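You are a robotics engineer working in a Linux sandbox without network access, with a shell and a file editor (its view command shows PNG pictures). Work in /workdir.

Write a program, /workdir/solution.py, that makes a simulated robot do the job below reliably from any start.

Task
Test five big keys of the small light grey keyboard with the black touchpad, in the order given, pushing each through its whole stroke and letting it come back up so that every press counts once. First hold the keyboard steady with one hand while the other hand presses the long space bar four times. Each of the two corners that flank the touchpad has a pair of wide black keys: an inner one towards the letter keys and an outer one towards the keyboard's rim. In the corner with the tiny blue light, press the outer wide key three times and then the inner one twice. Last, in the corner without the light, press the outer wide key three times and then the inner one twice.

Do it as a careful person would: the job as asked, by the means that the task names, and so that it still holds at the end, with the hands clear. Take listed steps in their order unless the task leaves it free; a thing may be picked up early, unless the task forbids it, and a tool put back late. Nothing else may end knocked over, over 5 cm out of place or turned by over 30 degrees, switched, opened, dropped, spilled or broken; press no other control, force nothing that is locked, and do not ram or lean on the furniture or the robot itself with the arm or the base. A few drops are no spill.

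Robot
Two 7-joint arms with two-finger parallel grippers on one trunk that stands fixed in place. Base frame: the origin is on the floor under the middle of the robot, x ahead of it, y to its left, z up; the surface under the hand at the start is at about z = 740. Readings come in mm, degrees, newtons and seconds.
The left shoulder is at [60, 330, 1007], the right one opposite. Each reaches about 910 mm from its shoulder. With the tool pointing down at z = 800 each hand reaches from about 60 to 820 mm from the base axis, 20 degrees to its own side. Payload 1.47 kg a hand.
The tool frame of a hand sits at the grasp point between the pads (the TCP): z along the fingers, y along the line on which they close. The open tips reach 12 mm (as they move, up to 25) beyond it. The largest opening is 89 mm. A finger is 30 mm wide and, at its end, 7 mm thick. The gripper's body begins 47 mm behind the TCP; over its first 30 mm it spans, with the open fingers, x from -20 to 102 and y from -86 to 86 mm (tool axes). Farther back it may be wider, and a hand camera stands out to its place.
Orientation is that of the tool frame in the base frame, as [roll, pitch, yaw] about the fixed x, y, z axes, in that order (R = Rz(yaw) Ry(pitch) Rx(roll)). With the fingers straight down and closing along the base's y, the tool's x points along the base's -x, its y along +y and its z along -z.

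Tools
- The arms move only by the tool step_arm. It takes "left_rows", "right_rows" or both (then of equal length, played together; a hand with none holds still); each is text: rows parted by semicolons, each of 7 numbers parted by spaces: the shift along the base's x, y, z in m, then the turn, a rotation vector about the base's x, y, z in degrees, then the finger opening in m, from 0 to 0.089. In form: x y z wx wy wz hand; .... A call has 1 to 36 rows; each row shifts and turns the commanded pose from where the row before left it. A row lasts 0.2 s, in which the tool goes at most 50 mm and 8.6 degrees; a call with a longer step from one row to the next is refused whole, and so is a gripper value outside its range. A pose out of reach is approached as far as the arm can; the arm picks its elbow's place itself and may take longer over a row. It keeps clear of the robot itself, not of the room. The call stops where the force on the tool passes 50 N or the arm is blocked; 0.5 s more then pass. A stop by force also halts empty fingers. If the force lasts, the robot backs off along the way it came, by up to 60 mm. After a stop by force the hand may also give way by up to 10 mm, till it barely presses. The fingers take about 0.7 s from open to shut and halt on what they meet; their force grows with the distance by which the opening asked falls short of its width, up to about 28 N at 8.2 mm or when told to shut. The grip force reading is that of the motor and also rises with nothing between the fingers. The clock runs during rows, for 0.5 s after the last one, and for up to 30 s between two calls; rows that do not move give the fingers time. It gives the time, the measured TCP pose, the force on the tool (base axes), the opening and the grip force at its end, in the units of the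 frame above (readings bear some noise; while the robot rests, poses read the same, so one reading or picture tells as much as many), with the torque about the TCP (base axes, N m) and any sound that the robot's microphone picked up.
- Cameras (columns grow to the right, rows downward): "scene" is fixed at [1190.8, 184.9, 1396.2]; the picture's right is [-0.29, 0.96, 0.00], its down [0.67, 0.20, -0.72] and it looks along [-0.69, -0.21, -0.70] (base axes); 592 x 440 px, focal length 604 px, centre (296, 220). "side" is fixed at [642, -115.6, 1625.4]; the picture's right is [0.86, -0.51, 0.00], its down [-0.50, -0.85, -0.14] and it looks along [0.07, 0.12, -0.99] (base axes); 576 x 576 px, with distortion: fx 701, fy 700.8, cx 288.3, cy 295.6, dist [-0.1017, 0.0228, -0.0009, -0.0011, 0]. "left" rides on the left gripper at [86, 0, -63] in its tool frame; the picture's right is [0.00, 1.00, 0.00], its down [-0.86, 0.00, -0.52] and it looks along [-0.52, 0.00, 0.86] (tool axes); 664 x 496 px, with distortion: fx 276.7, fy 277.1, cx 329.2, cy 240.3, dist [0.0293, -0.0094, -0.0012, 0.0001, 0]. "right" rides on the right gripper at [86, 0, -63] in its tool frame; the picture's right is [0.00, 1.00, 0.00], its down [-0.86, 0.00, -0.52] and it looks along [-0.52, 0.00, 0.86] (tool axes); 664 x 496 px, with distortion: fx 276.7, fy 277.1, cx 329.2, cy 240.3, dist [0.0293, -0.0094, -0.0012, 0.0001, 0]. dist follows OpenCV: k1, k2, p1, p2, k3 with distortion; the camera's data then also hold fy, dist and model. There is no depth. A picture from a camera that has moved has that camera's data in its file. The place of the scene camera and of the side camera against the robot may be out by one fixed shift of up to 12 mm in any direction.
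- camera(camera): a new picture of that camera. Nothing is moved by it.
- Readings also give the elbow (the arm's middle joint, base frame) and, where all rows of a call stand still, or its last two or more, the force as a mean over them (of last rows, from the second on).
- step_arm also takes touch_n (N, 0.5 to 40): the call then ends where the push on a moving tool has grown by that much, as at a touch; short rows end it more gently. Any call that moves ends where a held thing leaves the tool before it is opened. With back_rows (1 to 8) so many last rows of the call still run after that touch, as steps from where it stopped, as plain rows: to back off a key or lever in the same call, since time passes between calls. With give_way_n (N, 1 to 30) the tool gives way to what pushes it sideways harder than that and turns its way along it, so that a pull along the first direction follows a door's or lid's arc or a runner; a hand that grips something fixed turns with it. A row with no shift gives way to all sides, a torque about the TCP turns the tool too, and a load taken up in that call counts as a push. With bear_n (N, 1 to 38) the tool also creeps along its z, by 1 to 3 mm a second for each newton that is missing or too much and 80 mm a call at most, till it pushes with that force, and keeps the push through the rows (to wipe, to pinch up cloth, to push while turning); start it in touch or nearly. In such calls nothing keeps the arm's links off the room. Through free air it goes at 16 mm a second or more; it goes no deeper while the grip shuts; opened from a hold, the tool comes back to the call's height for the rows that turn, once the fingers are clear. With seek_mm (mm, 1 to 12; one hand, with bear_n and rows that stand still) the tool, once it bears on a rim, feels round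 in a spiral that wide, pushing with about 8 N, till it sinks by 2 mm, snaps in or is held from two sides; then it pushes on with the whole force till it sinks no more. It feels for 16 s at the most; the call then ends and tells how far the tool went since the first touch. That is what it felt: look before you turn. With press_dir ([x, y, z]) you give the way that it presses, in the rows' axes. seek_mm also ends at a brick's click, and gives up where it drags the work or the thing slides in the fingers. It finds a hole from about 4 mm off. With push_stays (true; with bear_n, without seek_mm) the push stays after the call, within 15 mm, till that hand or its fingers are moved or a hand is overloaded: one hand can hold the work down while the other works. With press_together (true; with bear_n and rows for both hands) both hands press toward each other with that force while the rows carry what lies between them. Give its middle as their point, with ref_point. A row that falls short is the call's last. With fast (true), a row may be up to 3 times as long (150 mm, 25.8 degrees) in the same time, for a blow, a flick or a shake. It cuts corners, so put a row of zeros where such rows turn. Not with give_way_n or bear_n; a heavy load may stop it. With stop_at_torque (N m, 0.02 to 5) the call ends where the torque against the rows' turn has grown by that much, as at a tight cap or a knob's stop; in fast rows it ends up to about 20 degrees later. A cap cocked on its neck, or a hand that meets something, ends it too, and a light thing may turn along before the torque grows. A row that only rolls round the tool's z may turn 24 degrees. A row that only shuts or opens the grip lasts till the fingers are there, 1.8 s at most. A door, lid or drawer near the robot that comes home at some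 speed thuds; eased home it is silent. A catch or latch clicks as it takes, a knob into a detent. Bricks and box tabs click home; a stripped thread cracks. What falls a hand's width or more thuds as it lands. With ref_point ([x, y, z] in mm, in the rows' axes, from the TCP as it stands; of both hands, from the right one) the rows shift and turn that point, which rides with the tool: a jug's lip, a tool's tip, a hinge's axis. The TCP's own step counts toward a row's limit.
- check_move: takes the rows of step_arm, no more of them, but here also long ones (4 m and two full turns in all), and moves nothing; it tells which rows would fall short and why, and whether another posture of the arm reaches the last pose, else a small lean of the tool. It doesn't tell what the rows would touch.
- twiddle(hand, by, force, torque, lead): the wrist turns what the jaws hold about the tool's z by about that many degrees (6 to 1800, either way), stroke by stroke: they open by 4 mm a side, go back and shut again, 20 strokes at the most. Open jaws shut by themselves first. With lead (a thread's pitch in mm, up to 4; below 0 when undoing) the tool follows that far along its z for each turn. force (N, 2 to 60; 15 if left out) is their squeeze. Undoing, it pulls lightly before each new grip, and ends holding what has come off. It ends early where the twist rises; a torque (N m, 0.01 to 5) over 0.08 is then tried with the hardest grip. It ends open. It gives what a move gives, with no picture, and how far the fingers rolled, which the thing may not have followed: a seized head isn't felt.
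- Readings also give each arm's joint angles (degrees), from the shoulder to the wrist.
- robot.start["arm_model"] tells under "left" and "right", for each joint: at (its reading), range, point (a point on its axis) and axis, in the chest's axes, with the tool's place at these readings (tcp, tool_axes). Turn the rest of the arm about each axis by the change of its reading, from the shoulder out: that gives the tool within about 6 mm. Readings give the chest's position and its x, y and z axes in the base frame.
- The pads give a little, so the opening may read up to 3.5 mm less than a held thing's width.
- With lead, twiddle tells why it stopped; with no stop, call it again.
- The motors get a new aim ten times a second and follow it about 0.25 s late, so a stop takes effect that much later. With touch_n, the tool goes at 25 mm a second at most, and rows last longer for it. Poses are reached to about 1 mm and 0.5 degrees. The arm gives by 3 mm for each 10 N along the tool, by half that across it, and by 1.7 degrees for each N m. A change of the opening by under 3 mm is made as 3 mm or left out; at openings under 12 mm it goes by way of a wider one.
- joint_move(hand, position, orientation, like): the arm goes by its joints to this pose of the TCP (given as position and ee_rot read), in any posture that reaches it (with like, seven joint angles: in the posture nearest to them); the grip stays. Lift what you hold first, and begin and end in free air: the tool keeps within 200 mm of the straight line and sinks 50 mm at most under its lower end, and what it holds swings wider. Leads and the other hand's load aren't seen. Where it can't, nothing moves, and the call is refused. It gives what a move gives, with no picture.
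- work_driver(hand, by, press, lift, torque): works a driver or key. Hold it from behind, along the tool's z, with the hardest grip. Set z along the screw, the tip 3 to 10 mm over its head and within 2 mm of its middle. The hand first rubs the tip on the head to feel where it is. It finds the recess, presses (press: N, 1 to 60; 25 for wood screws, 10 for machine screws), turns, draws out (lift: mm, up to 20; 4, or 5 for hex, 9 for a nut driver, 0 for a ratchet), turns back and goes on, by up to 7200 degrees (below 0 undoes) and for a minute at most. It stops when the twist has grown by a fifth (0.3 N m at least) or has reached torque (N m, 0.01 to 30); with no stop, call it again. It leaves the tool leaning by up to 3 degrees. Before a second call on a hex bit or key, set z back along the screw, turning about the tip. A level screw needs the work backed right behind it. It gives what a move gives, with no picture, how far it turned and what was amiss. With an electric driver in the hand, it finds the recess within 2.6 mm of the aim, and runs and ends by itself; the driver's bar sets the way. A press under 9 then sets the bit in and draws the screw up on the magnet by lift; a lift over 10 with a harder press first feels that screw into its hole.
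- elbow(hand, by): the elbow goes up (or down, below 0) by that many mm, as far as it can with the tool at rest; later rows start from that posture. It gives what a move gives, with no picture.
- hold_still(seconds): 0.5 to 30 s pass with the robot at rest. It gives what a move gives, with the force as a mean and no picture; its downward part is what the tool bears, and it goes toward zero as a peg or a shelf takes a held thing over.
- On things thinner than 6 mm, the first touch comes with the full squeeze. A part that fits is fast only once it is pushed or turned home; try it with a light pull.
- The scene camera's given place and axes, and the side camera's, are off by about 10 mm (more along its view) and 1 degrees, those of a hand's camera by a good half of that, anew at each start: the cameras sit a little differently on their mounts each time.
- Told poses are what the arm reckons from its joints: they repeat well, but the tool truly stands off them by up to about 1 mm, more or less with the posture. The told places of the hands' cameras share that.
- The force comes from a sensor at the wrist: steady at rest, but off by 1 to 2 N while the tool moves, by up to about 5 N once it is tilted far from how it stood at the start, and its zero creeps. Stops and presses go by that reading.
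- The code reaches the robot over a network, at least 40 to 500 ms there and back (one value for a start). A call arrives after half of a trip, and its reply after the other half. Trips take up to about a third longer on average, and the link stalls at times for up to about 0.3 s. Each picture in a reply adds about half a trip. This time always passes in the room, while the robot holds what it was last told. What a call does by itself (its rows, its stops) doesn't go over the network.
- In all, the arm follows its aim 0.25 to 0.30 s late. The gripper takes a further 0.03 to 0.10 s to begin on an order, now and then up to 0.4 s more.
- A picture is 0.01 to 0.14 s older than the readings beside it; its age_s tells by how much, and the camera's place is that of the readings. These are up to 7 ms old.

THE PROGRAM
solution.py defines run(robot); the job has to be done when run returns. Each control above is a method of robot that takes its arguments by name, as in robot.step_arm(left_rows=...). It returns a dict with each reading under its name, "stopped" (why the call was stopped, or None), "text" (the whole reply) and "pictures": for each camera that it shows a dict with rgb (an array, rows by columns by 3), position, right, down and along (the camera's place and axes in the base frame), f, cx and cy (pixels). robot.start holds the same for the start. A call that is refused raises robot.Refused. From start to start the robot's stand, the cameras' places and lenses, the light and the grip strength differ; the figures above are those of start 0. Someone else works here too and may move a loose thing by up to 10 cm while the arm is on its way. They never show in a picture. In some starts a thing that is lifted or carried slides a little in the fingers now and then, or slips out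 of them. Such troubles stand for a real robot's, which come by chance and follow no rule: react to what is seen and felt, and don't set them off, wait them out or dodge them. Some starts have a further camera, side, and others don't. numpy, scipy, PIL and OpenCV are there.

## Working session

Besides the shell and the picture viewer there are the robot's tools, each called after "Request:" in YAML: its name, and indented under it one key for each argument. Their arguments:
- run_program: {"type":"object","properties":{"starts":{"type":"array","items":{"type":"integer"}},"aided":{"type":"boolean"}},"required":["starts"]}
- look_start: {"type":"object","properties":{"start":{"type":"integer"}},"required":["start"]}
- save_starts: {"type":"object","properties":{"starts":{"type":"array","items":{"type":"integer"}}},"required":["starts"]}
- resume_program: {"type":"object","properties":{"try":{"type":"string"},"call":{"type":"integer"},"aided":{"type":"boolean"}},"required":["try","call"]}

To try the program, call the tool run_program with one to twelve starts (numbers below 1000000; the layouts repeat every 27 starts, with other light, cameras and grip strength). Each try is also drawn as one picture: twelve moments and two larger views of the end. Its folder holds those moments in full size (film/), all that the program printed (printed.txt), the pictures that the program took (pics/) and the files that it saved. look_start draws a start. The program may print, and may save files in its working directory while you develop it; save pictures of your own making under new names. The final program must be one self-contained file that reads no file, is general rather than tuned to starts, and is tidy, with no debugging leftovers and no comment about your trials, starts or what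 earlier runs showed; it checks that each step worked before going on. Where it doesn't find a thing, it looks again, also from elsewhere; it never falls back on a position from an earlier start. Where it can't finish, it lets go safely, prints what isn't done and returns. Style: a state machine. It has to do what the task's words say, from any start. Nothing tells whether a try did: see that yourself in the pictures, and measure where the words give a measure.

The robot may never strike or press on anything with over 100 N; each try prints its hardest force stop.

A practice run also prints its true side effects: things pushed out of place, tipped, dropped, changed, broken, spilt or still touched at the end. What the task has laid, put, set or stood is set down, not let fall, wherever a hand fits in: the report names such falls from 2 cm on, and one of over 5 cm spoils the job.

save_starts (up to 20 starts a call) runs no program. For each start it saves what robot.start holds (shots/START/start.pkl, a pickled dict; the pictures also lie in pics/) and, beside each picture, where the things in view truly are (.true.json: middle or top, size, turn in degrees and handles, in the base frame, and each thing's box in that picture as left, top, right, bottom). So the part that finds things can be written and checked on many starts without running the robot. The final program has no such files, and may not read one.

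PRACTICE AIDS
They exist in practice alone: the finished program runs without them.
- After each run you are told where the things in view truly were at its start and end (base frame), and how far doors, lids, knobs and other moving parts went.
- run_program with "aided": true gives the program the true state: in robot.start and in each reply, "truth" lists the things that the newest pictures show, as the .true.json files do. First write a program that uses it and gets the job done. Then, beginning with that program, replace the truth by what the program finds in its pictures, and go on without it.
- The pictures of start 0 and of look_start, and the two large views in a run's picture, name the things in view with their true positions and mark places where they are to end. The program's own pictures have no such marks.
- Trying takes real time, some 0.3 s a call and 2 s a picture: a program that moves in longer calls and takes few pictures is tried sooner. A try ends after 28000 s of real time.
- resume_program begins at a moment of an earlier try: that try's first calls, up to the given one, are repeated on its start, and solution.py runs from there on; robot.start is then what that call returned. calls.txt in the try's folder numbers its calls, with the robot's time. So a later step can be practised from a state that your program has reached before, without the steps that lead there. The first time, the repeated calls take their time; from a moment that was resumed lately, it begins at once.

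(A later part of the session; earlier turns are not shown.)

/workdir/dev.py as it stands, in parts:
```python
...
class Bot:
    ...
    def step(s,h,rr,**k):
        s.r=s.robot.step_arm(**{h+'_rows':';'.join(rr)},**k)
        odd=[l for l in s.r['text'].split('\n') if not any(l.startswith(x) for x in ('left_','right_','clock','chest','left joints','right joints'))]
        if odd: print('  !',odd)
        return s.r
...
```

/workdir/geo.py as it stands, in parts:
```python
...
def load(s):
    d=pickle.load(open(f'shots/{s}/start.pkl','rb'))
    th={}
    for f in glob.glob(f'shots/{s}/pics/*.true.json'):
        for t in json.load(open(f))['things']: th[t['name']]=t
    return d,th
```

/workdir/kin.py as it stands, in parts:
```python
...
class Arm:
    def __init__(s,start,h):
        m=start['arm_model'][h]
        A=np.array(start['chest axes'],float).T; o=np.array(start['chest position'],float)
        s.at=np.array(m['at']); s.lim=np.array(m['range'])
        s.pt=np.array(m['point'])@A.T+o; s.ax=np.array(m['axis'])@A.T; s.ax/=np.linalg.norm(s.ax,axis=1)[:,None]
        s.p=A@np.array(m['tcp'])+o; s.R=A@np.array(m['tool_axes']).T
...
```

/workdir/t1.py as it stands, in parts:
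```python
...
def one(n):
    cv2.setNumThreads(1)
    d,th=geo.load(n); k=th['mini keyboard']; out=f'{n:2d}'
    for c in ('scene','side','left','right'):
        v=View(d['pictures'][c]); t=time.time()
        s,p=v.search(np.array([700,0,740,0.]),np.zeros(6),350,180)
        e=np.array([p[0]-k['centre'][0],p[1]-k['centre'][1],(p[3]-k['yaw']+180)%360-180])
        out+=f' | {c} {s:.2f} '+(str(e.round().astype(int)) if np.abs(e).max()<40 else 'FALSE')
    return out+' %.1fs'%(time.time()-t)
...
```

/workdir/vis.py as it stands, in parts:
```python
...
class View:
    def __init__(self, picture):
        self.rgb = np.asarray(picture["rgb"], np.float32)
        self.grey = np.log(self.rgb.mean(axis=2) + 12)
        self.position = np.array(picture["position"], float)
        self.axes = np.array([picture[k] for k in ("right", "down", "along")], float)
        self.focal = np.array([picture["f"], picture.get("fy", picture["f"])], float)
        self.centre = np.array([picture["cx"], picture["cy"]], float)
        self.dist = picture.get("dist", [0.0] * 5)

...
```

View /workdir/v/a.png

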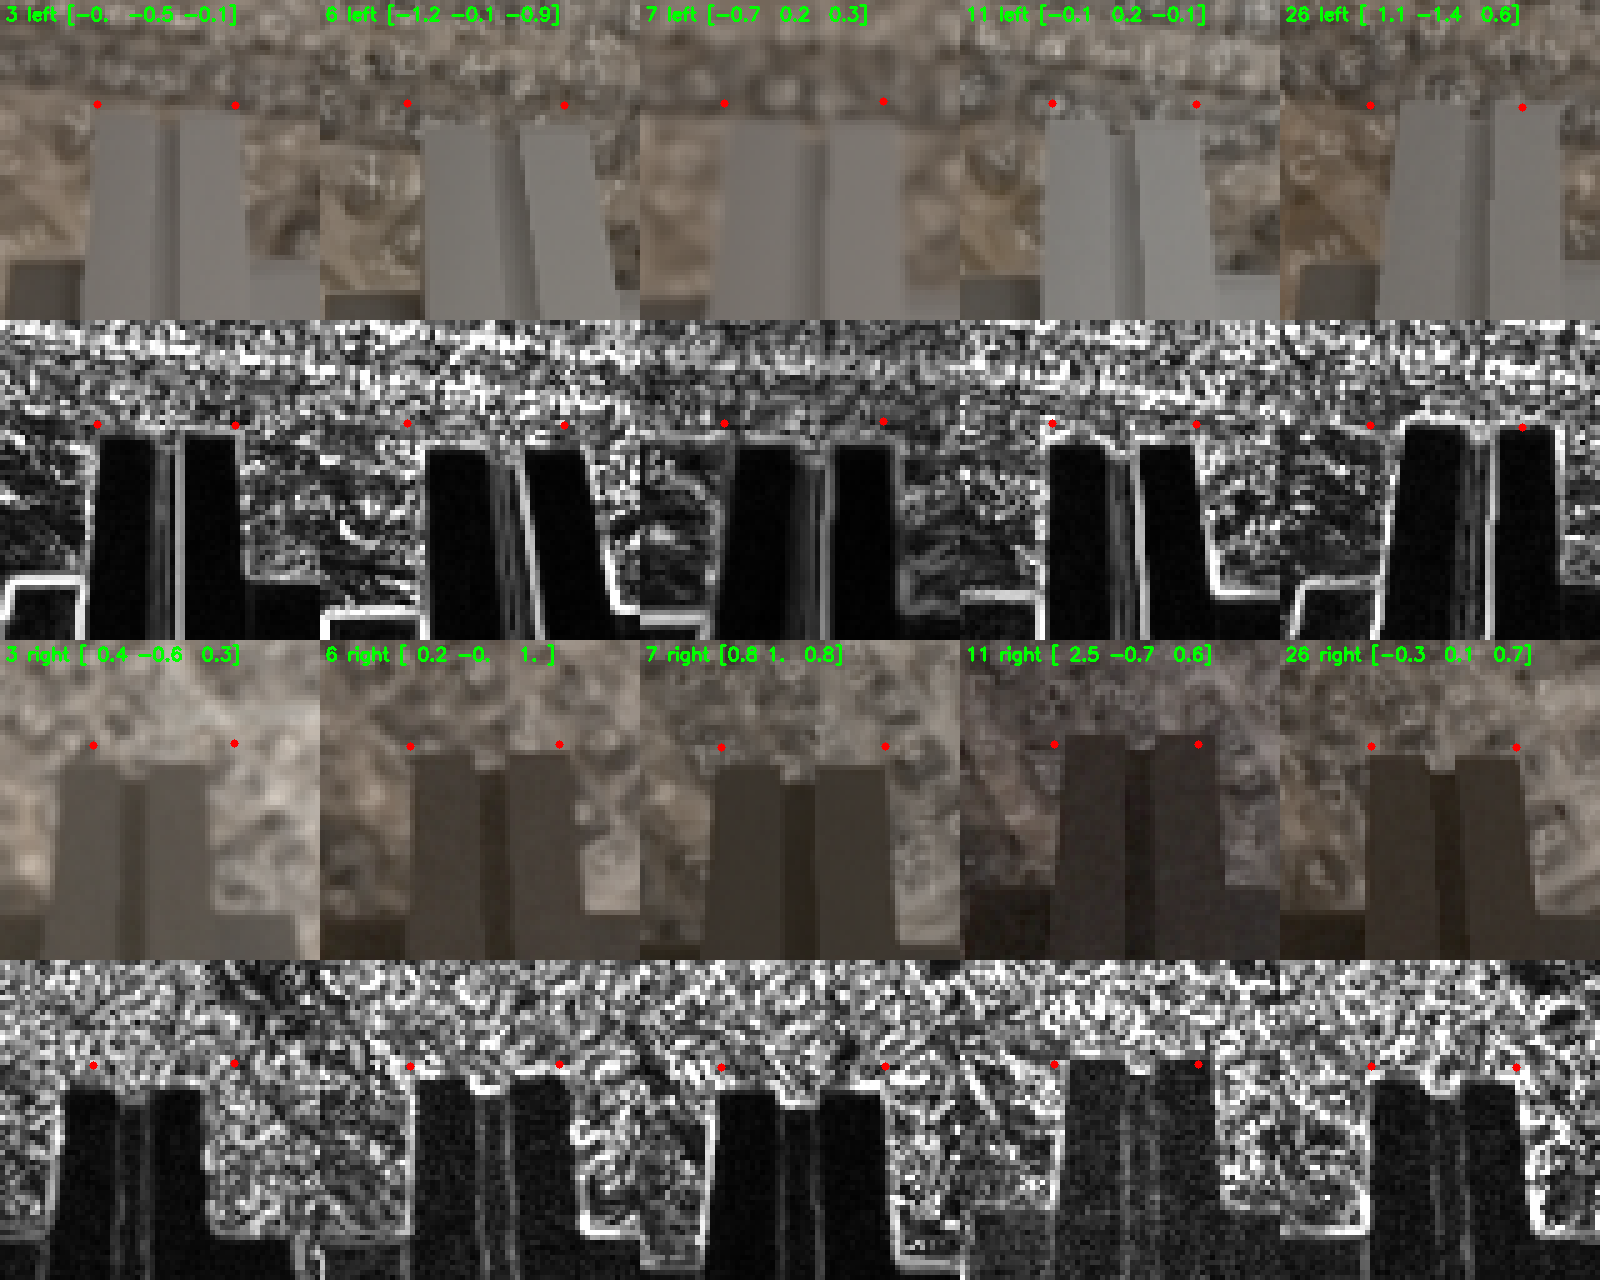

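```bash
cd /workdir; cat > solution.py <<'EOF'
"""Tests five keys of a mini keyboard with two arms.

The fixed cameras find the keyboard roughly. Each hand then views it from several
sides, which calibrates its camera, and looks again before every key. Keys are pressed
with the edge of the shut, forward-leaning fingers, and every press is checked by its
click and by the force at the end of the stroke.

Lengths are in mm, angles in degrees, forces in N. A keyboard pose is (x, y, z, yaw) of
the middle of its underside. On the keyboard, u runs along the rows of keys and v from
the space bar towards the touchpad.
"""
from dataclasses import dataclass

import cv2
import numpy as np
from scipy.optimize import least_squares
from scipy.spatial.transform import Rotation

# ---------------------------------------------------------------- the keyboard

TABLE_Z = 740.0
CASE_TOP, KEY_MID, KEY_TOP = 13.0, 14.2, 15.2
KEY_TRAVEL = 1.0

# Keys as (u, v, width, depth); corners are told apart by the sign of u.
SPACE_BAR = (0.0, -38.3, 39.0, 7.0)
OUTER_KEY = {side: (50.0 * side, 32.7, 18.0, 13.0) for side in (-1, 1)}
INNER_KEY = {side: (47.0 * side, 17.6, 18.0, 10.5) for side in (-1, 1)}
KEYS = np.array(
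    [(-61.6 + 11.2 * i, 0.3 - 9.6 * j, 8.6, 7.0) for i in range(12) for j in range(4)]
    + [(u, -38.3, w, 7.0) for u, w in ((-56, 11), (-42, 11), (-28, 11), (28, 12), (48.7, 25))]
    + [(31.0 * side, v, 6.0, 8.0) for side in (-1, 1) for v in (14.5, 26.0, 37.5)]
    + [SPACE_BAR, *OUTER_KEY.values(), *INNER_KEY.values()])
TOUCHPAD = (0.0, 25.5, 45.0, 34.0)
OUTLINE = np.array([(-70, -45), (70, -45), (72, 10), (60, 44), (-60, 44), (-72, 10)], float)
BARE_PATCH = {side: (64.0 * side, 14.0) for side in (-1, 1)}  # beside the inner keys; one has the light

# ---------------------------------------------------------------- the hands

FINGERTIP = np.array([-14.7, 0.0, 24.0])  # lower edge of the shut fingers' end, tool frame
NOSE = np.array([14.7, 0.0, 23.0])        # its upper edge, which the hand camera sees
TIP_HALF_WIDTH = 6.3
WORK_TILT = 50.0                          # of the fingers, forward from straight down
READY_JOINTS = [10, 0, 0, 130, 0, 27, 0]  # elbow up, camera on top, far from all joint ends
STROKE_SLANT = 0.32                       # towards the shoulder: offsets the arm's outward give
ARM_GIVE = 1.9e-6                         # mm per N and per squared mm of reach
HOVER, STANDOFF = 15.0, 2.5               # above a key: to look, and between presses
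PRESS_FORCE, BOTTOM_FORCE, FREE_FORCE = 9.0, 6.0, 2.5
HOLD_FORCE = 9.0

# Viewpoints as (behind the keyboard's middle, above the table, swing of the heading, tilt).
AIMING_VIEW = (60, 55, 0, WORK_TILT)
SURVEY_VIEWS = [(70, 110, 0, WORK_TILT), (70, 60, 0, 30), (60, 60, -35, 45),
                (60, 60, 35, 45), (60, 60, 0, 60), (70, 110, 0, WORK_TILT)]

WORKSPACE = np.array([700.0, 0.0, TABLE_Z, 0.0])
NO_CORRECTION = np.zeros(6)               # of a camera's mount: shift and turn in its own axes
MOUNT_SPREAD = np.array([5.0, 5.0, 5.0, 0.7, 0.7, 0.7])
MAX_TROUBLES = 6


class Trouble(Exception):
    """A step did not work out."""


def turn(axis, degrees):
    return Rotation.from_euler(axis, degrees, degrees=True).as_matrix()


def wrap(degrees):
    return (degrees + 180.0) % 360.0 - 180.0


def on_keyboard(pose, u, v, height=KEY_MID):
    x, y, z, yaw = pose
    c, s = np.cos(np.radians(yaw)), np.sin(np.radians(yaw))
    u, v = np.asarray(u, float), np.asarray(v, float)
    return np.stack([x + c * u - s * v, y + s * u + c * v, np.full_like(u, z + height)], -1)


# ---------------------------------------------------------------- seeing

def blur(image, sigma):
    return cv2.GaussianBlur(image, (0, 0), sigma)


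def contrast(grey, valid):
    """The light-dark pattern of a top view at 1 px/mm, whatever the lighting."""
    detail = (blur(grey, 0.8) - blur(grey * valid, 7) / (blur(valid, 7) + 1e-6)) * valid
    return detail / np.sqrt(blur(detail ** 2, 7) + 0.01)


def draw_keyboard(half_u, half_v, scale):
    """The expected top view (case 1, keys 0, legends between) and the mask of the case."""
    fine = 4 * scale
    face = np.ones((2 * half_v * fine, 2 * half_u * fine), np.float32)
    mask = np.zeros_like(face)

    def paint(u, v, w, h, shade):
        face[round((half_v + v - h / 2) * fine):round((half_v + v + h / 2) * fine),
             round((half_u + u - w / 2) * fine):round((half_u + u + w / 2) * fine)] = shade

    paint(*TOUCHPAD, 0.0)
    for u, v, w, h in KEYS:
        paint(u, v, w, h, 0.0)
        paint(u, v, 0.4 * w, 3.4, 0.7 if 7 < w < 13 else 0.35)
    cv2.fillPoly(mask, [np.round((OUTLINE + (half_u, half_v)) * fine).astype(np.int32)], 1)
    return [cv2.resize(a, None, fx=0.25, fy=0.25, interpolation=cv2.INTER_AREA) for a in (face, mask)]


def peak_offset(before, peak, after):
    return 0.5 * (after - before) / max(2 * peak - before - after, 1e-6)


class View:
    """One picture with its camera, and the keys that were matched in it."""

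    def __init__(self, picture, on_hand):
        self.rgb = np.asarray(picture["rgb"], np.float32)
        self.grey = np.log(self.rgb.mean(axis=2) + 12)
        self.position = np.array(picture["position"], float)
        self.axes = np.array([picture[name] for name in ("right", "down", "along")], float)
        self.focal = np.array([picture["f"], picture.get("fy", picture["f"])], float)
        self.centre = np.array([picture["cx"], picture["cy"]], float)
        self.dist = picture.get("dist", [0.0] * 5)
        self.clear = np.ones_like(self.grey)
        if on_hand:
            gripper = np.array([(-0.11, 0.15), (-0.2, 0.28), (-0.27, 0.55), (-0.4, 0.72), (-0.9, 0.85), (-0.9, 2)])
            gripper = np.vstack([gripper, gripper[::-1] * (-1, 1)])
            cv2.fillPoly(self.clear, [(gripper * self.focal + self.centre).astype(np.int32)], 0)
        self.keys = self.pixels = np.zeros((0, 2))
        self.keys_in_view = 0

    def project(self, points, mount):
        seen = (points - self.position) @ self.axes.T
        seen = seen @ Rotation.from_rotvec(mount[3:], degrees=True).as_matrix().T + mount[:3]
        depth = np.maximum(seen[..., 2], 1.0)
        x, y = seen[..., 0] / depth, seen[..., 1] / depth
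        k1, k2, p1, p2, k3 = self.dist
        r2 = np.minimum(x * x + y * y, 3.0)
        radial = 1 + r2 * (k1 + r2 * (k2 + r2 * k3))
        bent = np.stack([x * radial + 2 * p1 * x * y + p2 * (r2 + 2 * x * x),
                         y * radial + 2 * p2 * x * y + p1 * (r2 + 2 * y * y)], -1)
        return bent * self.focal + self.centre

    def top_view(self, images, pose, mount, half_u, half_v, scale, height=KEY_MID):
        """The images as seen from above, around a pose; columns follow u and lines v."""
        u, v = np.meshgrid((np.arange(2 * half_u * scale) + 0.5) / scale - half_u,
                           (np.arange(2 * half_v * scale) + 0.5) / scale - half_v)
        pixels = np.clip(self.project(on_keyboard(pose, u, v, height), mount), -1e4, 1e4)
        return [cv2.remap(image, pixels.astype(np.float32), None, cv2.INTER_LINEAR) for image in images]

    def search(self, around, mount, reach, swing):
        """Score and pose of the best match of the whole keyboard near a pose."""
        half = 90
        grey, clear = self.top_view([self.grey, self.clear], around, mount, reach + half, reach + half, 1)
        pattern = contrast(grey, np.float32(clear > 0.99))
        face = contrast(*draw_keyboard(half, half, 1))
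        face /= (face ** 2).sum()
        best_score, best = -np.inf, around
        for angle in np.arange(-swing, swing + 1, 2.5):
            spin = cv2.getRotationMatrix2D((half - 0.5, half - 0.5), -angle, 1.0)
            scores = cv2.matchTemplate(pattern, cv2.warpAffine(face, spin, face.shape), cv2.TM_CCORR)
            _, score, _, (column, line) = cv2.minMaxLoc(scores)
            if score > best_score:
                x, y, _ = on_keyboard(around, column - reach, line - reach)
                best_score, best = score, np.array([x, y, around[2], wrap(around[3] + angle)])
        return best_score, best

    def match_keys(self, pose, mount):
        """Finds the single keys within 3 mm of where the pose puts them."""
        half_u, half_v, scale, border, slack = 80, 54, 3, 3.0, 9
        grey, clear = self.top_view([self.grey, self.clear], pose, mount, half_u, half_v, scale)
        face = blur(draw_keyboard(half_u, half_v, scale)[0], 1.5)
        keys, places, self.keys_in_view = [], [], 0
        for u, v, w, h in KEYS:
            left, right = (round((half_u + u + s * (w / 2 + border)) * scale) for s in (-1, 1))
            low, high = (round((half_v + v + s * (h / 2 + border)) * scale) for s in (-1, 1))
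            if clear[low:high, left:right].min() < 0.99:
                continue
            self.keys_in_view += 1
            scores = cv2.matchTemplate(grey[low - slack:high + slack, left - slack:right + slack],
                                       face[low:high, left:right], cv2.TM_CCOEFF_NORMED)
            _, score, _, (i, j) = cv2.minMaxLoc(scores)
            if score > 0.55 and 0 < i < 2 * slack and 0 < j < 2 * slack:
                keys.append((u, v))
                places.append((u + (i - slack + peak_offset(*scores[j, i - 1:i + 2])) / scale,
                               v + (j - slack + peak_offset(*scores[j - 1:j + 2, i])) / scale))
        self.keys = np.reshape(keys, (-1, 2))
        self.pixels = self.project(on_keyboard(pose, *np.reshape(places, (-1, 2)).T), mount)

    def misses(self, pose, mount):
        """How many pixels the matched keys lie off the pose."""
        return (self.project(on_keyboard(pose, *self.keys.T), mount) - self.pixels).ravel()

    def locate(self, around, mount):
        """The exact pose of the keyboard, which may have been moved a good way."""
        score, pose = self.search(around, mount, reach=130, swing=30)
        for _ in range(2):
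            self.match_keys(pose, mount)
            if score < 0.22 or len(self.keys) < 20:
                raise Trouble("the keyboard does not show where it was expected")
            fit = least_squares(lambda p: self.misses(np.insert(p, 2, around[2]), mount),
                                np.delete(pose, 2), loss="soft_l1")
            pose = np.insert(fit.x, 2, around[2])
        return pose

    def confirms(self, pose, mount):
        """Whether the keys that the fingers leave in view are still where the pose has them."""
        self.match_keys(pose, mount)
        in_place = np.sum(np.linalg.norm(self.misses(pose, mount).reshape(-1, 2), axis=1) < 4.0)
        return in_place >= self.keys_in_view // 2

    def blueness(self, pose, mount, side):
        """How much bluer than the keyboard as a whole the bare patch of one corner is."""
        colour = np.log(self.rgb[..., 2] + 12) - np.log(self.rgb[..., 0] + 12)
        whole, = self.top_view([colour], pose, mount, 60, 40, 1)
        patch_pose = np.append(on_keyboard(pose, *BARE_PATCH[side], 0.0), pose[3])
        patch, = self.top_view([colour], patch_pose, mount, 6, 7, 2)
        return np.percentile(blur(patch, 1), 97) - np.median(whole)


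def fit_mount(views, pose, mount):
    """The keyboard pose and mount correction that explain all views of one hand camera."""
    def errors(p):
        expected = np.append(p[4:] / MOUNT_SPREAD, (p[2] - TABLE_Z) / 5.0)
        return np.concatenate([view.misses(p[:4], p[4:]) for view in views] + [3.0 * expected])

    fit = least_squares(errors, np.append(pose, mount), loss="soft_l1")
    return fit.x[:4], fit.x[4:]


def nose_offset(views, mount, nose, heading):
    """How far ahead and to the left of its reckoned place the fingers' end shows in the last view.

    The fingers are the patch that stays smooth while the background changes between views.
    """
    half, scale, slack = 16, 4, 24
    edges = np.median([cv2.morphologyEx(view.grey, cv2.MORPH_GRADIENT, np.ones((3, 3))) for view in views], axis=0)
    edges = np.log(edges + 0.05).astype(np.float32)
    top, = views[-1].top_view([edges], np.append(nose, heading), mount, half, half, scale, height=0.0)
    ahead, left = np.meshgrid(*[(np.arange(2 * half * scale - 2 * slack) + 0.5 + slack) / scale - half] * 2)
    outside = np.float32((ahead > 0) | (np.abs(left) > TIP_HALF_WIDTH))
    counted = np.float32((outside > 0) | (np.abs(left) > 1.8))
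    _, score, _, (i, j) = cv2.minMaxLoc(cv2.matchTemplate(top, outside, cv2.TM_CCOEFF_NORMED, mask=counted))
    if not score > 0.6:
        raise Trouble("the fingertips do not stand out in the pictures")
    return (i - slack) / scale, (j - slack) / scale


# ---------------------------------------------------------------- moving

def attitude(heading, tilt):
    """Fingers leaning along a heading, closing sideways, with the camera on top."""
    return turn("z", heading) @ turn("y", -tilt) @ np.diag([1.0, -1.0, -1.0])


def row(shift=(0, 0, 0), spin=(0, 0, 0)):
    """One row of step_arm, with the fingers shut."""
    return " ".join(f"{value:.6f}" for value in (*np.divide(shift, 1000.0), *spin, 0.0))


class Link:
    """The robot and its newest readings."""

    def __init__(self, robot):
        self.robot, self.reading = robot, robot.start

    def ask(self, control, **arguments):
        try:
            return getattr(self.robot, control)(**arguments)
        except self.robot.Refused as refusal:
            raise Trouble(f"{control} was refused: {refusal}") from refusal

    def act(self, control, **arguments):
        self.reading = self.ask(control, **arguments)

    def clicks(self):
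        return str(self.reading.get("heard", "")).count("click")

    def view(self, camera):
        return View(self.ask("camera", camera=camera)["pictures"][camera], camera in ("left", "right"))


class Hand:
    def __init__(self, link, name):
        self.link, self.name = link, name
        self.side = 1 if name == "left" else -1
        start = link.reading
        self.shoulder = start["chest position"] + np.array(start["arm_model"][name]["point"][0]) @ start["chest axes"]
        self.tip = FINGERTIP
        self.mount = None
        self.unloaded = 0.0

    def pose(self):
        reading = self.link.reading
        return np.array(reading[f"{self.name}_position"], float), turn("xyz", reading[f"{self.name}_ee_rot"])

    def fingertip(self):
        position, axes = self.pose()
        return position + axes @ self.tip

    def lift_force(self):
        reading = self.link.reading
        return reading.get(f"{self.name}_mean force", reading[f"{self.name}_ft_force"])[2]

    def tare(self):
        self.unloaded = self.lift_force()

    def push(self):
        return self.lift_force() - self.unloaded

    def reach_to(self, point):
        return np.linalg.norm((point - self.shoulder)[:2])

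    def heading_to(self, point):
        x, y, _ = point - self.shoulder
        return np.degrees(np.arctan2(y, x))

    def stroke_direction(self, point):
        """The way to push down on a point without shoving it, per mm of depth."""
        return turn("z", self.heading_to(point)) @ [-STROKE_SLANT, 0.0, -1.0]

    def play(self, rows, **options):
        self.link.act("step_arm", **{f"{self.name}_rows": ";".join(rows)}, **options)

    def way_to(self, point, heading, tilt):
        position, axes = self.pose()
        goal = attitude(heading, tilt)
        return point - goal @ self.tip - position, Rotation.from_matrix(goal @ axes.T).as_rotvec(degrees=True)

    def can_reach(self, point, heading, tilt=WORK_TILT):
        reply = self.link.ask("check_move", **{f"{self.name}_rows": row(*self.way_to(point, heading, tilt))})
        return f"{self.name} hand would fall short" not in reply["text"]

    def move(self, point, heading, tilt=WORK_TILT, step=35.0):
        """Takes the fingertip straight to a point in free air and lets it settle."""
        shift, spin = self.way_to(point, heading, tilt)
        count = int(max(np.linalg.norm(shift) / step, np.linalg.norm(spin) / 8.0)) + 1
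        self.play([row(shift / count, spin / count)] * count + [row()] * 2)
        if self.link.reading["stopped"] or np.linalg.norm(self.fingertip() - point) > 4.0:
            raise Trouble(f"the {self.name} hand did not get where it should")

    def rise(self):
        """Comes away from the keyboard, if the hand is near it."""
        tip = self.fingertip()
        if tip[2] < TABLE_Z + 50:
            self.play([row(-15 * self.stroke_direction(tip))] + [row((0, 0, 15))] * 2)

    def parking_place(self):
        return np.array([580.0, 250.0 * self.side, TABLE_Z + 200]), -10.0 * self.side, 25.0

    def unfold(self):
        """Brings the arm into the posture from which it reaches across the table."""
        point, heading, tilt = self.parking_place()
        axes = attitude(heading, tilt)
        self.link.act("joint_move", hand=self.name, position=(point - axes @ self.tip).tolist(),
                      orientation=Rotation.from_matrix(axes).as_euler("xyz", degrees=True).tolist(),
                      like=READY_JOINTS)
        if self.link.reading["stopped"]:
            raise Trouble(f"the {self.name} arm was stopped on the way to its posture")

    def park(self):
        self.rise()
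        if np.linalg.norm(self.fingertip() - self.parking_place()[0]) > 10.0:
            self.move(*self.parking_place())

    def view_from(self, pose, heading, behind, above, swing, tilt):
        point = pose[:3] + turn("z", heading + swing) @ [-behind, 0.0, above]
        self.move(point, heading + swing, tilt)
        return self.link.view(self.name)


# ---------------------------------------------------------------- the job

@dataclass
class KeyTest:
    name: str
    left_to_press: int
    keys: dict            # the key, by the side of the corner
    free_way: int         # the way along v in which the key has room beside it
    lit: bool = False
    held: bool = False


class KeyboardTest:
    """A state machine: each state is a method that returns the next one."""

    def __init__(self, robot):
        self.link = Link(robot)
        self.cameras = [name for name in ("side", "scene") if name in robot.start["pictures"]]
        self.hands = [Hand(self.link, name) for name in ("left", "right")]
        self.tests = [
            KeyTest("space bar", 4, dict.fromkeys((-1, 1), SPACE_BAR), -1, held=True),
            KeyTest("outer key of the lit corner", 3, OUTER_KEY, 1, lit=True),
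            KeyTest("inner key of the lit corner", 2, INNER_KEY, -1, lit=True),
            KeyTest("outer key of the unlit corner", 3, OUTER_KEY, 1),
            KeyTest("inner key of the unlit corner", 2, INNER_KEY, -1),
        ]
        self.pose = self.lit_side = self.presser = self.holder = self.target = None
        self.troubles = 0

    def run(self):
        state = self.prepare
        while state is not None:
            try:
                state = state()
            except Trouble as trouble:
                print(f"{state.__name__}: {trouble}")
                self.troubles += 1
                state = self.recover if self.troubles < MAX_TROUBLES else self.finish

    # ---- states

    def prepare(self):
        """Shuts the fingers and brings both arms into their working posture."""
        self.link.act("step_arm", left_rows=row(), right_rows=row())
        for hand in self.hands:
            hand.unfold()
        return self.find

    def find(self):
        """Finds the keyboard roughly."""
        for view in self.overviews():
            score, pose = view.search(WORKSPACE, NO_CORRECTION, reach=350, swing=180)
            if score > 0.3:
                self.pose = pose
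                return self.calibrate
        raise Trouble("no camera shows the keyboard")

    def calibrate(self):
        """Surveys the keyboard with each hand camera that has not been calibrated."""
        for hand in self.hands:
            hand.park()
        for hand in self.hands:
            if hand.mount is None:
                self.survey(hand)
                hand.park()
        return self.choose

    def choose(self):
        """Takes up the next key and gives the hands their parts."""
        if not self.tests:
            return self.finish
        test = self.tests[0]
        middle = self.pose[:3]
        if test.held:
            self.presser = max(self.hands, key=lambda hand: abs(np.sin(np.radians(hand.heading_to(middle) - self.pose[3]))))
            return self.hold
        key_place = on_keyboard(self.pose, *self.key_of(test)[:2])
        self.presser = min(self.hands, key=lambda hand: hand.reach_to(key_place))
        self.other(self.presser).park()
        return self.aim

    def hold(self):
        """Pins the keyboard down by the bare patch on the free hand's side."""
        hand = self.other(self.presser)
        side = max((-1, 1), key=lambda s: hand.side * on_keyboard(self.pose, *BARE_PATCH[s])[1])
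        heading = hand.heading_to(on_keyboard(self.pose, *BARE_PATCH[side]))
        heading += np.clip(wrap(self.pose[3] + 90 * (1 + side) - heading), -27, 27)
        spot = self.approach(hand, heading, *BARE_PATCH[side], CASE_TOP)
        down = hand.stroke_direction(spot)
        hand.move(spot - 5.0 * down, heading, step=10.0)
        hand.tare()
        hand.play([row(0.7 * down)] * 18, touch_n=3.0)
        if abs(hand.fingertip()[2] - spot[2]) > 3.0:
            raise Trouble("the case is not at the height at which it was seen")
        hand.play([row()] * 6, bear_n=HOLD_FORCE, press_dir=down.tolist(), push_stays=True)
        self.holder = hand
        self.check_hold()
        return self.aim

    def aim(self):
        """Brings the fingertip just above the key."""
        hand, test = self.presser, self.tests[0]
        u, v, _, _ = self.key_of(test)
        heading = hand.heading_to(on_keyboard(self.pose, u, v))
        overhang = TIP_HALF_WIDTH * abs(np.cos(np.radians(heading - self.pose[3])))
        self.target = self.approach(hand, heading, u, v + 0.35 * overhang * test.free_way, KEY_TOP)
        hand.move(self.target - STANDOFF * hand.stroke_direction(self.target), heading, step=10.0)
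        hand.tare()
        return self.press

    def press(self):
        """One press. The stroke is a single brisk row, since a key that creeps past its click can bounce."""
        hand, test = self.presser, self.tests[0]
        if test.held:
            self.check_hold()
        down = hand.stroke_direction(self.target)
        depth = hand.fingertip()[2] - self.target[2] + self.stroke_depth(hand, self.target)
        hand.play([row(depth * down)])
        clicks, stopped = self.link.clicks(), self.link.reading["stopped"]
        for _ in range(2):
            if not stopped and hand.push() < BOTTOM_FORCE:
                hand.play([row(3.0 * down)])
                clicks, stopped, depth = clicks + self.link.clicks(), self.link.reading["stopped"], depth + 3.0
        force, bottom = hand.push(), hand.fingertip()[2]
        hand.play([row(-depth * down)])
        clicks += self.link.clicks()
        test.left_to_press -= clicks
        print(f"{test.name}: {clicks} click, {force:.1f} N at the bottom")
        if stopped or not clicks or force < BOTTOM_FORCE:
            raise Trouble(f"the {test.name} did not go down as it should")
        if hand.push() > FREE_FORCE or hand.fingertip()[2] < bottom + KEY_TRAVEL + 0.5:
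            raise Trouble(f"the finger did not come off the {test.name}")
        return self.press if test.left_to_press > 0 else self.leave_key

    def leave_key(self):
        """Lifts the pressing hand, and then the holding one."""
        self.tests.pop(0)
        self.presser.rise()
        if self.holder is not None:
            self.presser.park()
            self.holder.rise()
            self.holder = None
        return self.choose

    def recover(self):
        """Takes both hands away and looks for the keyboard anew; presses done stay done."""
        self.tests = [test for test in self.tests if test.left_to_press > 0]
        self.holder = None
        for hand in self.hands:
            hand.rise()
        return self.prepare

    def finish(self):
        """Leaves the hands clear and tells how far the job got."""
        for withdraw in (Hand.rise, Hand.park):
            for hand in self.hands:
                try:
                    withdraw(hand)
                except Trouble as trouble:
                    print(f"finish: {trouble}")
        undone = [f"{test.name} ({test.left_to_press} presses)" for test in self.tests if test.left_to_press > 0]
        print("Not done: " + ", ".join(undone) if undone else "All five keys are tested.")
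        return None

    # ---- parts of states

    def other(self, hand):
        return self.hands[1 - self.hands.index(hand)]

    def key_of(self, test):
        return test.keys[self.lit_side if test.lit else -self.lit_side]

    @staticmethod
    def stroke_depth(hand, point):
        """How far below a key's top to aim for the arm's give to make up the pressing force."""
        return KEY_TRAVEL + PRESS_FORCE * ARM_GIVE * hand.reach_to(point) ** 2

    def overviews(self):
        """Pictures of the table: from the fixed cameras, then from the hands at several places."""
        for camera in self.cameras:
            yield self.link.view(camera)
        for hand in self.hands:
            for y, heading in ((130.0, -20.0), (250.0, 10.0)):
                hand.move(np.array([640.0, y * hand.side, TABLE_Z + 170]), heading * hand.side, 45.0)
                yield self.link.view(hand.name)
            hand.park()

    def survey(self, hand):
        """Measures a hand's camera mount and fingertip, the keyboard's pose and the lit corner."""
        pose, mount, views = self.pose, NO_CORRECTION, []
        heading = hand.heading_to(pose[:3])
        for viewpoint in SURVEY_VIEWS:
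            views.append(hand.view_from(pose, heading, *viewpoint))
            seen = views[-1].locate(pose, mount)
            if len(views) > 1 and np.linalg.norm(seen[:2] - pose[:2]) > 20.0:
                raise Trouble("the keyboard was moved")
            pose, mount = fit_mount(views, seen, mount)
        for view in views:
            view.match_keys(pose, mount)
        pose, mount = fit_mount(views, pose, mount)
        if any(len(view.keys) < 20 or np.median(np.abs(view.misses(pose, mount))) > 1.2 for view in views):
            raise Trouble("the views of the keyboard do not agree")

        blueness = {side: np.median([view.blueness(pose, mount, side) for view in views]) for side in (-1, 1)}
        if abs(blueness[1] - blueness[-1]) < 0.05:
            raise Trouble("the blue light does not show")
        position, axes = hand.pose()
        ahead, left = nose_offset(views, mount, position + axes @ NOSE, heading)
        hand.tip = FINGERTIP + axes.T @ turn("z", heading) @ [ahead, left, 0.0]
        hand.mount, self.pose, self.lit_side = mount, pose, max(blueness, key=blueness.get)
        self.surveyed_z = {**getattr(self, "surveyed_z", {}), hand.name: pose[2]}

    def approach(self, hand, heading, u, v, height):
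        """Looks at the keyboard, hovers over a place on it and looks again. Returns that place."""
        self.pose[2] = self.surveyed_z[hand.name]
        for _ in range(3):
            self.pose = hand.view_from(self.pose, heading, *AIMING_VIEW).locate(self.pose, hand.mount)
            place = on_keyboard(self.pose, u, v, height)
            if not hand.can_reach(place + self.stroke_depth(hand, place) * hand.stroke_direction(place), heading):
                raise Trouble(f"the {hand.name} hand cannot reach far enough")
            hand.move(place + [0.0, 0.0, HOVER], heading, step=25.0)
            if self.link.view(hand.name).confirms(self.pose, hand.mount):
                return place
        raise Trouble("the keyboard does not stay where it was seen")

    def check_hold(self):
        if self.holder.push() < HOLD_FORCE / 2:
            raise Trouble("the keyboard is not held")


def run(robot):
    KeyboardTest(robot).run()
EOF
cat > t7.py <<'EOF'
from solution import *
import pickle,solution
np.set_printoptions(precision=2,suppress=True,linewidth=190)
for n in (3,6,7,11,26):
    log=pickle.load(open(f'runs/013_start{n}/log.pkl','rb'))
    for h in ('left','right'):
        L=[l for l in log if l[0]==h]; V=[l for l in L if l[3]=='view']; c,yaw=V[1][4]
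        pose=np.array([c[0]+20,c[1]-15,740,yaw+2]); mount=NO_CORRECTION; views=[]
        for l in V:
            views.append(View(l[2],True)); seen=views[-1].locate(pose,mount); pose,mount=fit_mount(views,seen,mount)
        n0=[len(v.keys) for v in views]
        for v in views: v.match_keys(pose,mount)
        pose,mount=fit_mount(views,pose,mount)
        bl={s:round(float(np.median([v.blueness(pose,mount,s) for v in views])),2) for s in (-1,1)}
        l=[l for l in L if l[3]=='space'][0]; v=View(l[2],True); p,R=l[1]; hd=np.degrees(np.arctan2(R[1,2],R[0,2]))
        off=nose_offset(views+[v],mount,p+R@NOSE,hd)
        print(n,h,n0,pose-[c[0],c[1],740,yaw],max(np.median(np.abs(v.misses(pose,mount))) for v in views).round(2),bl,'nose',off)
        o=[]
        for l in L:
            if l[3] in('view','ready'): continue
            v=View(l[2],True); c2,y2=l[4]; q=pose+[*(c2-c)[:2],0,0]; ok=v.confirms(q,mount)
            o.append(f'{l[3]} {ok} {len(v.keys)}/{v.keys_in_view} {np.median(np.abs(v.misses(q,mount))):.1f} '+''.join(str(int(v.confirms(q+d,mount))) for d in ([4,0,0,0],[0,4,0,0],[30,20,0,0],[-50,10,0,0])))
        print('    ',' | '.join(o))
EOF
time python3 t7.py
```

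```text
3 left [52, 63, 46, 41, 38] [-0.05 -0.48 -0.18  0.  ] 0.2 {-1: 0.28, 1: 0.01} nose (-0.25, -0.25)
     space True 34/35 0.3 0000 | play True 5/5 1.5 0001 | stop True 14/14 1.2 0001 | copy True 17/19 0.6 0001 | mute True 26/27 0.7 0000
3 right [46, 58, 57, 47, 38] [ 0.39 -0.58  0.36 -0.86] 0.23 {-1: 0.22, 1: 0.02} nose (0.0, 1.5)
     space True 38/40 1.3 0000 | play False 3/3 2.4 0001 | stop False 2/2 2.5 0001 | copy True 47/47 1.7 0000 | mute True 42/42 1.7 0000
6 left [61, 63, 48, 49, 46] [-1.2  -0.02 -0.84  0.22] 0.27 {-1: 0.33, 1: 0.01} nose (-0.75, -0.25)
     space True 42/43 0.1 0000 | play True 7/7 1.2 0001 | stop True 15/16 0.4 0001 | copy True 15/17 1.4 0001 | mute True 23/27 1.1 0000
6 right [44, 54, 50, 43, 35] [ 0.21 -0.    0.92 -0.36] 0.17 {-1: 0.3, 1: 0.02} nose (-0.25, -0.5)
     space True 33/35 0.3 0000 | play True 1/1 1.1 1001 | stop True 0/0 nan 1001 | copy True 44/44 0.6 0000 | mute True 39/39 1.0 0000
7 left [52, 63, 48, 37, 38] [-0.69  0.22  0.14 -0.19] 0.43 {-1: 0.29, 1: 0.01} nose (-0.25, 0.5)
     space True 38/41 0.3 0000 | play True 5/5 2.0 0001 | stop True 14/15 1.7 0001 | copy True 12/12 0.9 0001 | mute True 20/21 0.4 0000
7 right [43, 54, 51, 43, 33] [ 0.86  0.99  0.73 -0.37] 0.17 {-1: 0.31, 1: 0.01} nose (-0.5, -0.5)
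     space True 30/31 0.6 0000 | play True 2/2 1.9 0001 | stop True 2/2 0.9 0001 | copy True 46/46 0.4 0000 | mute True 41/41 0.4 0000
11 left [54, 62, 46, 45, 41] [-0.11  0.28 -0.12  0.02] 0.18 {-1: 0.3, 1: 0.01} nose (-0.75, -0.5)
     space True 40/41 0.3 0000 | play True 5/5 0.9 0001 | stop True 16/16 1.2 0001 | copy True 17/20 0.6 0000 | mute True 24/28 0.9 0000
11 right [47, 56, 54, 47, 38] [ 2.51 -0.74  0.49  0.07] 0.28 {-1: 0.37, 1: 0.03} nose (1.0, -2.25)
     space True 37/38 0.5 0000 | play True 3/4 0.3 0001 | stop True 1/2 0.8 0000 | copy True 46/47 0.5 0000 | mute True 40/42 0.5 0000
26 left [59, 62, 55, 45, 42] [ 1.23 -1.42  0.51  0.15] 0.47 {-1: 0.34, 1: 0.01} nose (1.25, -1.0)
     space True 42/44 0.5 0000 | play True 5/5 0.9 0001 | stop True 14/14 0.7 0001 | copy True 21/26 0.9 0000 | mute True 29/34 1.6 0000
26 right [43, 53, 52, 41, 35] [-0.28  0.15  0.69 -0.14] 0.24 {-1: 0.39, 1: 0.03} nose (-0.5, 0.0)
     space True 34/35 0.4 0000 | play True 1/2 1.7 0001 | stop True 0/0 nan 1101 | copy True 42/44 0.3 0000 | mute True 37/38 0.8 0000
numpy/_core/fromnumeric.py:3860: RuntimeWarning: Mean of empty slice.
  return _methods._mean(a, axis=axis, dtype=dtype,
numpy/_core/_methods.py:144: RuntimeWarning: invalid value encountered in scalar divide
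  ret = ret.dtype.type(ret / rcount)

real	0m19.449s
user	0m18.413s
sys	0m1.725s
```

```bash
cd /workdir; python3 - <<'EOF'
s=open('solution.py').read()
def rep(a,b):
    global s
    assert s.count(a)==1,(s.count(a),a)
    s=s.replace(a,b)
rep('''HOVER, STANDOFF = 15.0, 2.5               # above a key: to look, and between presses
''','''STANDOFF = 2.5                            # above a key between presses
''')
rep('''# Viewpoints as (behind the keyboard's middle, above the table, swing of the heading, tilt).
AIMING_VIEW = (60, 55, 0, WORK_TILT)
SURVEY_VIEWS = [(70, 110, 0, WORK_TILT), (70, 60, 0, 30), (60, 60, -35, 45),
                (60, 60, 35, 45), (60, 60, 0, 60), (70, 110, 0, WORK_TILT)]
''','''# Where the fingertip is for a picture of a point: (behind it, above it, swing of the heading, tilt).
SURVEY_VIEWS = [(70, 110, 0, WORK_TILT), (70, 60, 0, 30), (60, 60, -35, 45),
                (60, 60, 35, 45), (60, 60, 0, 60), (70, 110, 0, WORK_TILT)]
WHOLE_VIEW = (65, 75, 0, WORK_TILT)
CLOSE_VIEW = (45, 25, 0, WORK_TILT)
''')
rep('''        self.keys = self.pixels = np.zeros((0, 2))
''','''        self.keys = self.places = self.pixels = np.zeros((0, 2))
''')
rep('''        self.keys = np.reshape(keys, (-1, 2))
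        self.pixels = self.project(on_keyboard(pose, *np.reshape(places, (-1, 2)).T), mount)
''','''        self.keys, self.places = np.reshape(keys, (-1, 2)), np.reshape(places, (-1, 2))
        self.pixels = self.project(on_keyboard(pose, *self.places.T), mount)
''')
rep('''    def confirms(self, pose, mount):
        """Whether the keys that the fingers leave in view are still where the pose has them."""
        self.match_keys(pose, mount)
        in_place = np.sum(np.linalg.norm(self.misses(pose, mount).reshape(-1, 2), axis=1) < 4.0)
        return in_place >= self.keys_in_view // 2
''','''    def pinpoint(self, pose, mount, spot):
        """A spot (u, v) set right by the keys around it, or None if they have left the pose."""
        self.match_keys(pose, mount)
        if len(self.keys) < max(4, self.keys_in_view / 2):
            return None
        nearest = np.argsort(np.linalg.norm(self.keys - spot, axis=1))[:8]
        offsets = (self.places - self.keys)[nearest]
        offset = np.median(offsets, axis=0)
        return spot + offset if np.median(np.linalg.norm(offsets - offset, axis=1)) < 1.0 else None
''')
rep('''        self.mount = None
        self.unloaded = 0.0
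''','''        self.mount = self.table_z = None  # as its own camera measures them
        self.unfolded = False
        self.unloaded = 0.0
''')
rep('''        point, heading, tilt = self.parking_place()
        axes = attitude(heading, tilt)
        self.link.act("joint_move", hand=self.name, position=(point - axes @ self.tip).tolist(),
                      orientation=Rotation.from_matrix(axes).as_euler("xyz", degrees=True).tolist(),
                      like=READY_JOINTS)
        if self.link.reading["stopped"]:
            raise Trouble(f"the {self.name} arm was stopped on the way to its posture")

    def park(self):
        self.rise()
        if np.linalg.norm(self.fingertip() - self.parking_place()[0]) > 10.0:
            self.move(*self.parking_place())

    def view_from(self, pose, heading, behind, above, swing, tilt):
        point = pose[:3] + turn("z", heading + swing) @ [-behind, 0.0, above]
        self.move(point, heading + swing, tilt)
        return self.link.view(self.name)
''','''        point, heading, tilt = self.parking_place()
        axes = attitude(heading, tilt)
        self.link.act("joint_move", hand=self.name, position=(point - axes @ self.tip).tolist(),
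                      orientation=Rotation.from_matrix(axes).as_euler("xyz", degrees=True).tolist(),
                      like=READY_JOINTS)
        if self.link.reading["stopped"]:
            raise Trouble(f"the {self.name} arm was stopped on the way to its posture")
        self.unfolded = True

    def park(self):
        """Withdraws to the hand's own side; an arm that is not unfolded goes there without turning."""
        self.rise()
        shift = self.parking_place()[0] - self.fingertip()
        if not self.unfolded:
            self.play([row(shift / 10)] * 10)
        elif np.linalg.norm(shift) > 10.0:
            self.move(*self.parking_place())

    def look_at(self, point, heading, behind, above, swing, tilt):
        self.move(point + turn("z", heading + swing) @ [-behind, 0.0, above], heading + swing, tilt)
        return self.link.view(self.name)
''')
rep('''        for hand in self.hands:
            hand.unfold()
        return self.find
''','''        for hand in self.hands:
            if not hand.unfolded:
                hand.unfold()
        return self.find
''')
rep('''        for hand in self.hands:
            hand.rise()
        return self.prepare
''','''        for hand in self.hands:
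            hand.rise()
        for hand in self.hands:
            hand.park()
        return self.prepare if self.tests else self.finish
''')
rep("hand.view_from(pose, heading, *viewpoint)","hand.look_at(pose[:3], heading, *viewpoint)")
rep('''        hand.mount, self.pose, self.lit_side = mount, pose, max(blueness, key=blueness.get)
        self.surveyed_z = {**getattr(self, "surveyed_z", {}), hand.name: pose[2]}
''','''        hand.mount, hand.table_z = mount, pose[2]
        self.pose, self.lit_side = pose, max(blueness, key=blueness.get)
        print("DBG", hand.name, pose.round(1), mount.round(1), ahead, left, blueness, [len(v.keys) for v in views])
''')
rep('''    def approach(self, hand, heading, u, v, height):
        """Looks at the keyboard, hovers over a place on it and looks again. Returns that place."""
        self.pose[2] = self.surveyed_z[hand.name]
        for _ in range(3):
            self.pose = hand.view_from(self.pose, heading, *AIMING_VIEW).locate(self.pose, hand.mount)
            place = on_keyboard(self.pose, u, v, height)
            if not hand.can_reach(place + self.stroke_depth(hand, place) * hand.stroke_direction(place), heading):
                raise Trouble(f"the {hand.name} hand cannot reach far enough")
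            hand.move(place + [0.0, 0.0, HOVER], heading, step=25.0)
            if self.link.view(hand.name).confirms(self.pose, hand.mount):
                return place
        raise Trouble("the keyboard does not stay where it was seen")
''','''    def approach(self, hand, heading, spot, height, standoff):
        """Looks at the keyboard, then closely at a spot on it, and stops short of that. Returns its place."""
        self.pose[2] = hand.table_z
        for _ in range(3):
            self.pose = hand.look_at(self.pose[:3], heading, *WHOLE_VIEW).locate(self.pose, hand.mount)
            place = on_keyboard(self.pose, *spot, height)
            down = hand.stroke_direction(place)
            if not hand.can_reach(place + hand.stroke_depth(place) * down, heading):
                raise Trouble(f"the {hand.name} hand cannot reach far enough")
            seen = hand.look_at(place, heading, *CLOSE_VIEW).pinpoint(self.pose, hand.mount, np.array(spot))
            print("DBG", hand.name, self.pose.round(1), spot, seen)
            if seen is not None:
                place = on_keyboard(self.pose, *seen, height)
                hand.move(place - 10.0 * down, heading, step=20.0)
                hand.move(place - standoff * down, heading, step=4.0)
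                hand.tare()
                return place
        raise Trouble("the keyboard does not stay where it was seen")
''')
rep('''        spot = self.approach(hand, heading, *BARE_PATCH[side], CASE_TOP)
        down = hand.stroke_direction(spot)
        hand.move(spot - 5.0 * down, heading, step=10.0)
        hand.tare()
        hand.play([row(0.7 * down)] * 18, touch_n=3.0)
        if abs(hand.fingertip()[2] - spot[2]) > 3.0:
''','''        place = self.approach(hand, heading, BARE_PATCH[side], CASE_TOP, standoff=5.0)
        down = hand.stroke_direction(place)
        hand.play([row(0.7 * down)] * 18, touch_n=3.0)
        print("DBG touch", hand.fingertip() - place, self.link.reading["stopped"], self.link.clicks())
        if abs(hand.fingertip()[2] - place[2]) > 3.0:
''')
rep('''        self.target = self.approach(hand, heading, u, v + 0.35 * overhang * test.free_way, KEY_TOP)
        hand.move(self.target - STANDOFF * hand.stroke_direction(self.target), heading, step=10.0)
        hand.tare()
''','''        self.target = self.approach(hand, heading, (u, v + 0.35 * overhang * test.free_way), KEY_TOP, STANDOFF)
''')
rep("self.stroke_depth(hand, self.target)","hand.stroke_depth(self.target)")
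rep('''    @staticmethod
    def stroke_depth(hand, point):
        """How far below a key's top to aim for the arm's give to make up the pressing force."""
        return KEY_TRAVEL + PRESS_FORCE * ARM_GIVE * hand.reach_to(point) ** 2

''','')
rep('''    def play(self, rows, **options):''','''    def stroke_depth(self, point):
        """How far below a key's top to aim for the arm's give to make up the pressing force."""
        return KEY_TRAVEL + PRESS_FORCE * ARM_GIVE * self.reach_to(point) ** 2

    def play(self, rows, **options):''')
rep('''        print(f"{test.name}: {clicks} click, {force:.1f} N at the bottom")
''','''        print(f"{test.name}: {clicks} click, {force:.1f} N at the bottom")
        print("DBG", round(depth,1), round(bottom-self.target[2],1), (hand.fingertip()-self.target).round(1), round(hand.push(),1), self.holder and round(self.holder.push(),1))
''')
rep('''        return f"{self.name} hand would fall short" not in reply["text"]
''','''        if not hasattr(self,"dbg"): self.dbg=1; print("DBG",reply["text"]); print("DBG",self.link.ask("check_move", **{f"{self.name}_rows": row((500,0,0))})["text"])
        return f"{self.name} hand would fall short" not in reply["text"]
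''')
open('solution.py','w').write(s)
EOF
python3 -c "import solution"
```

```text
(no output)
```

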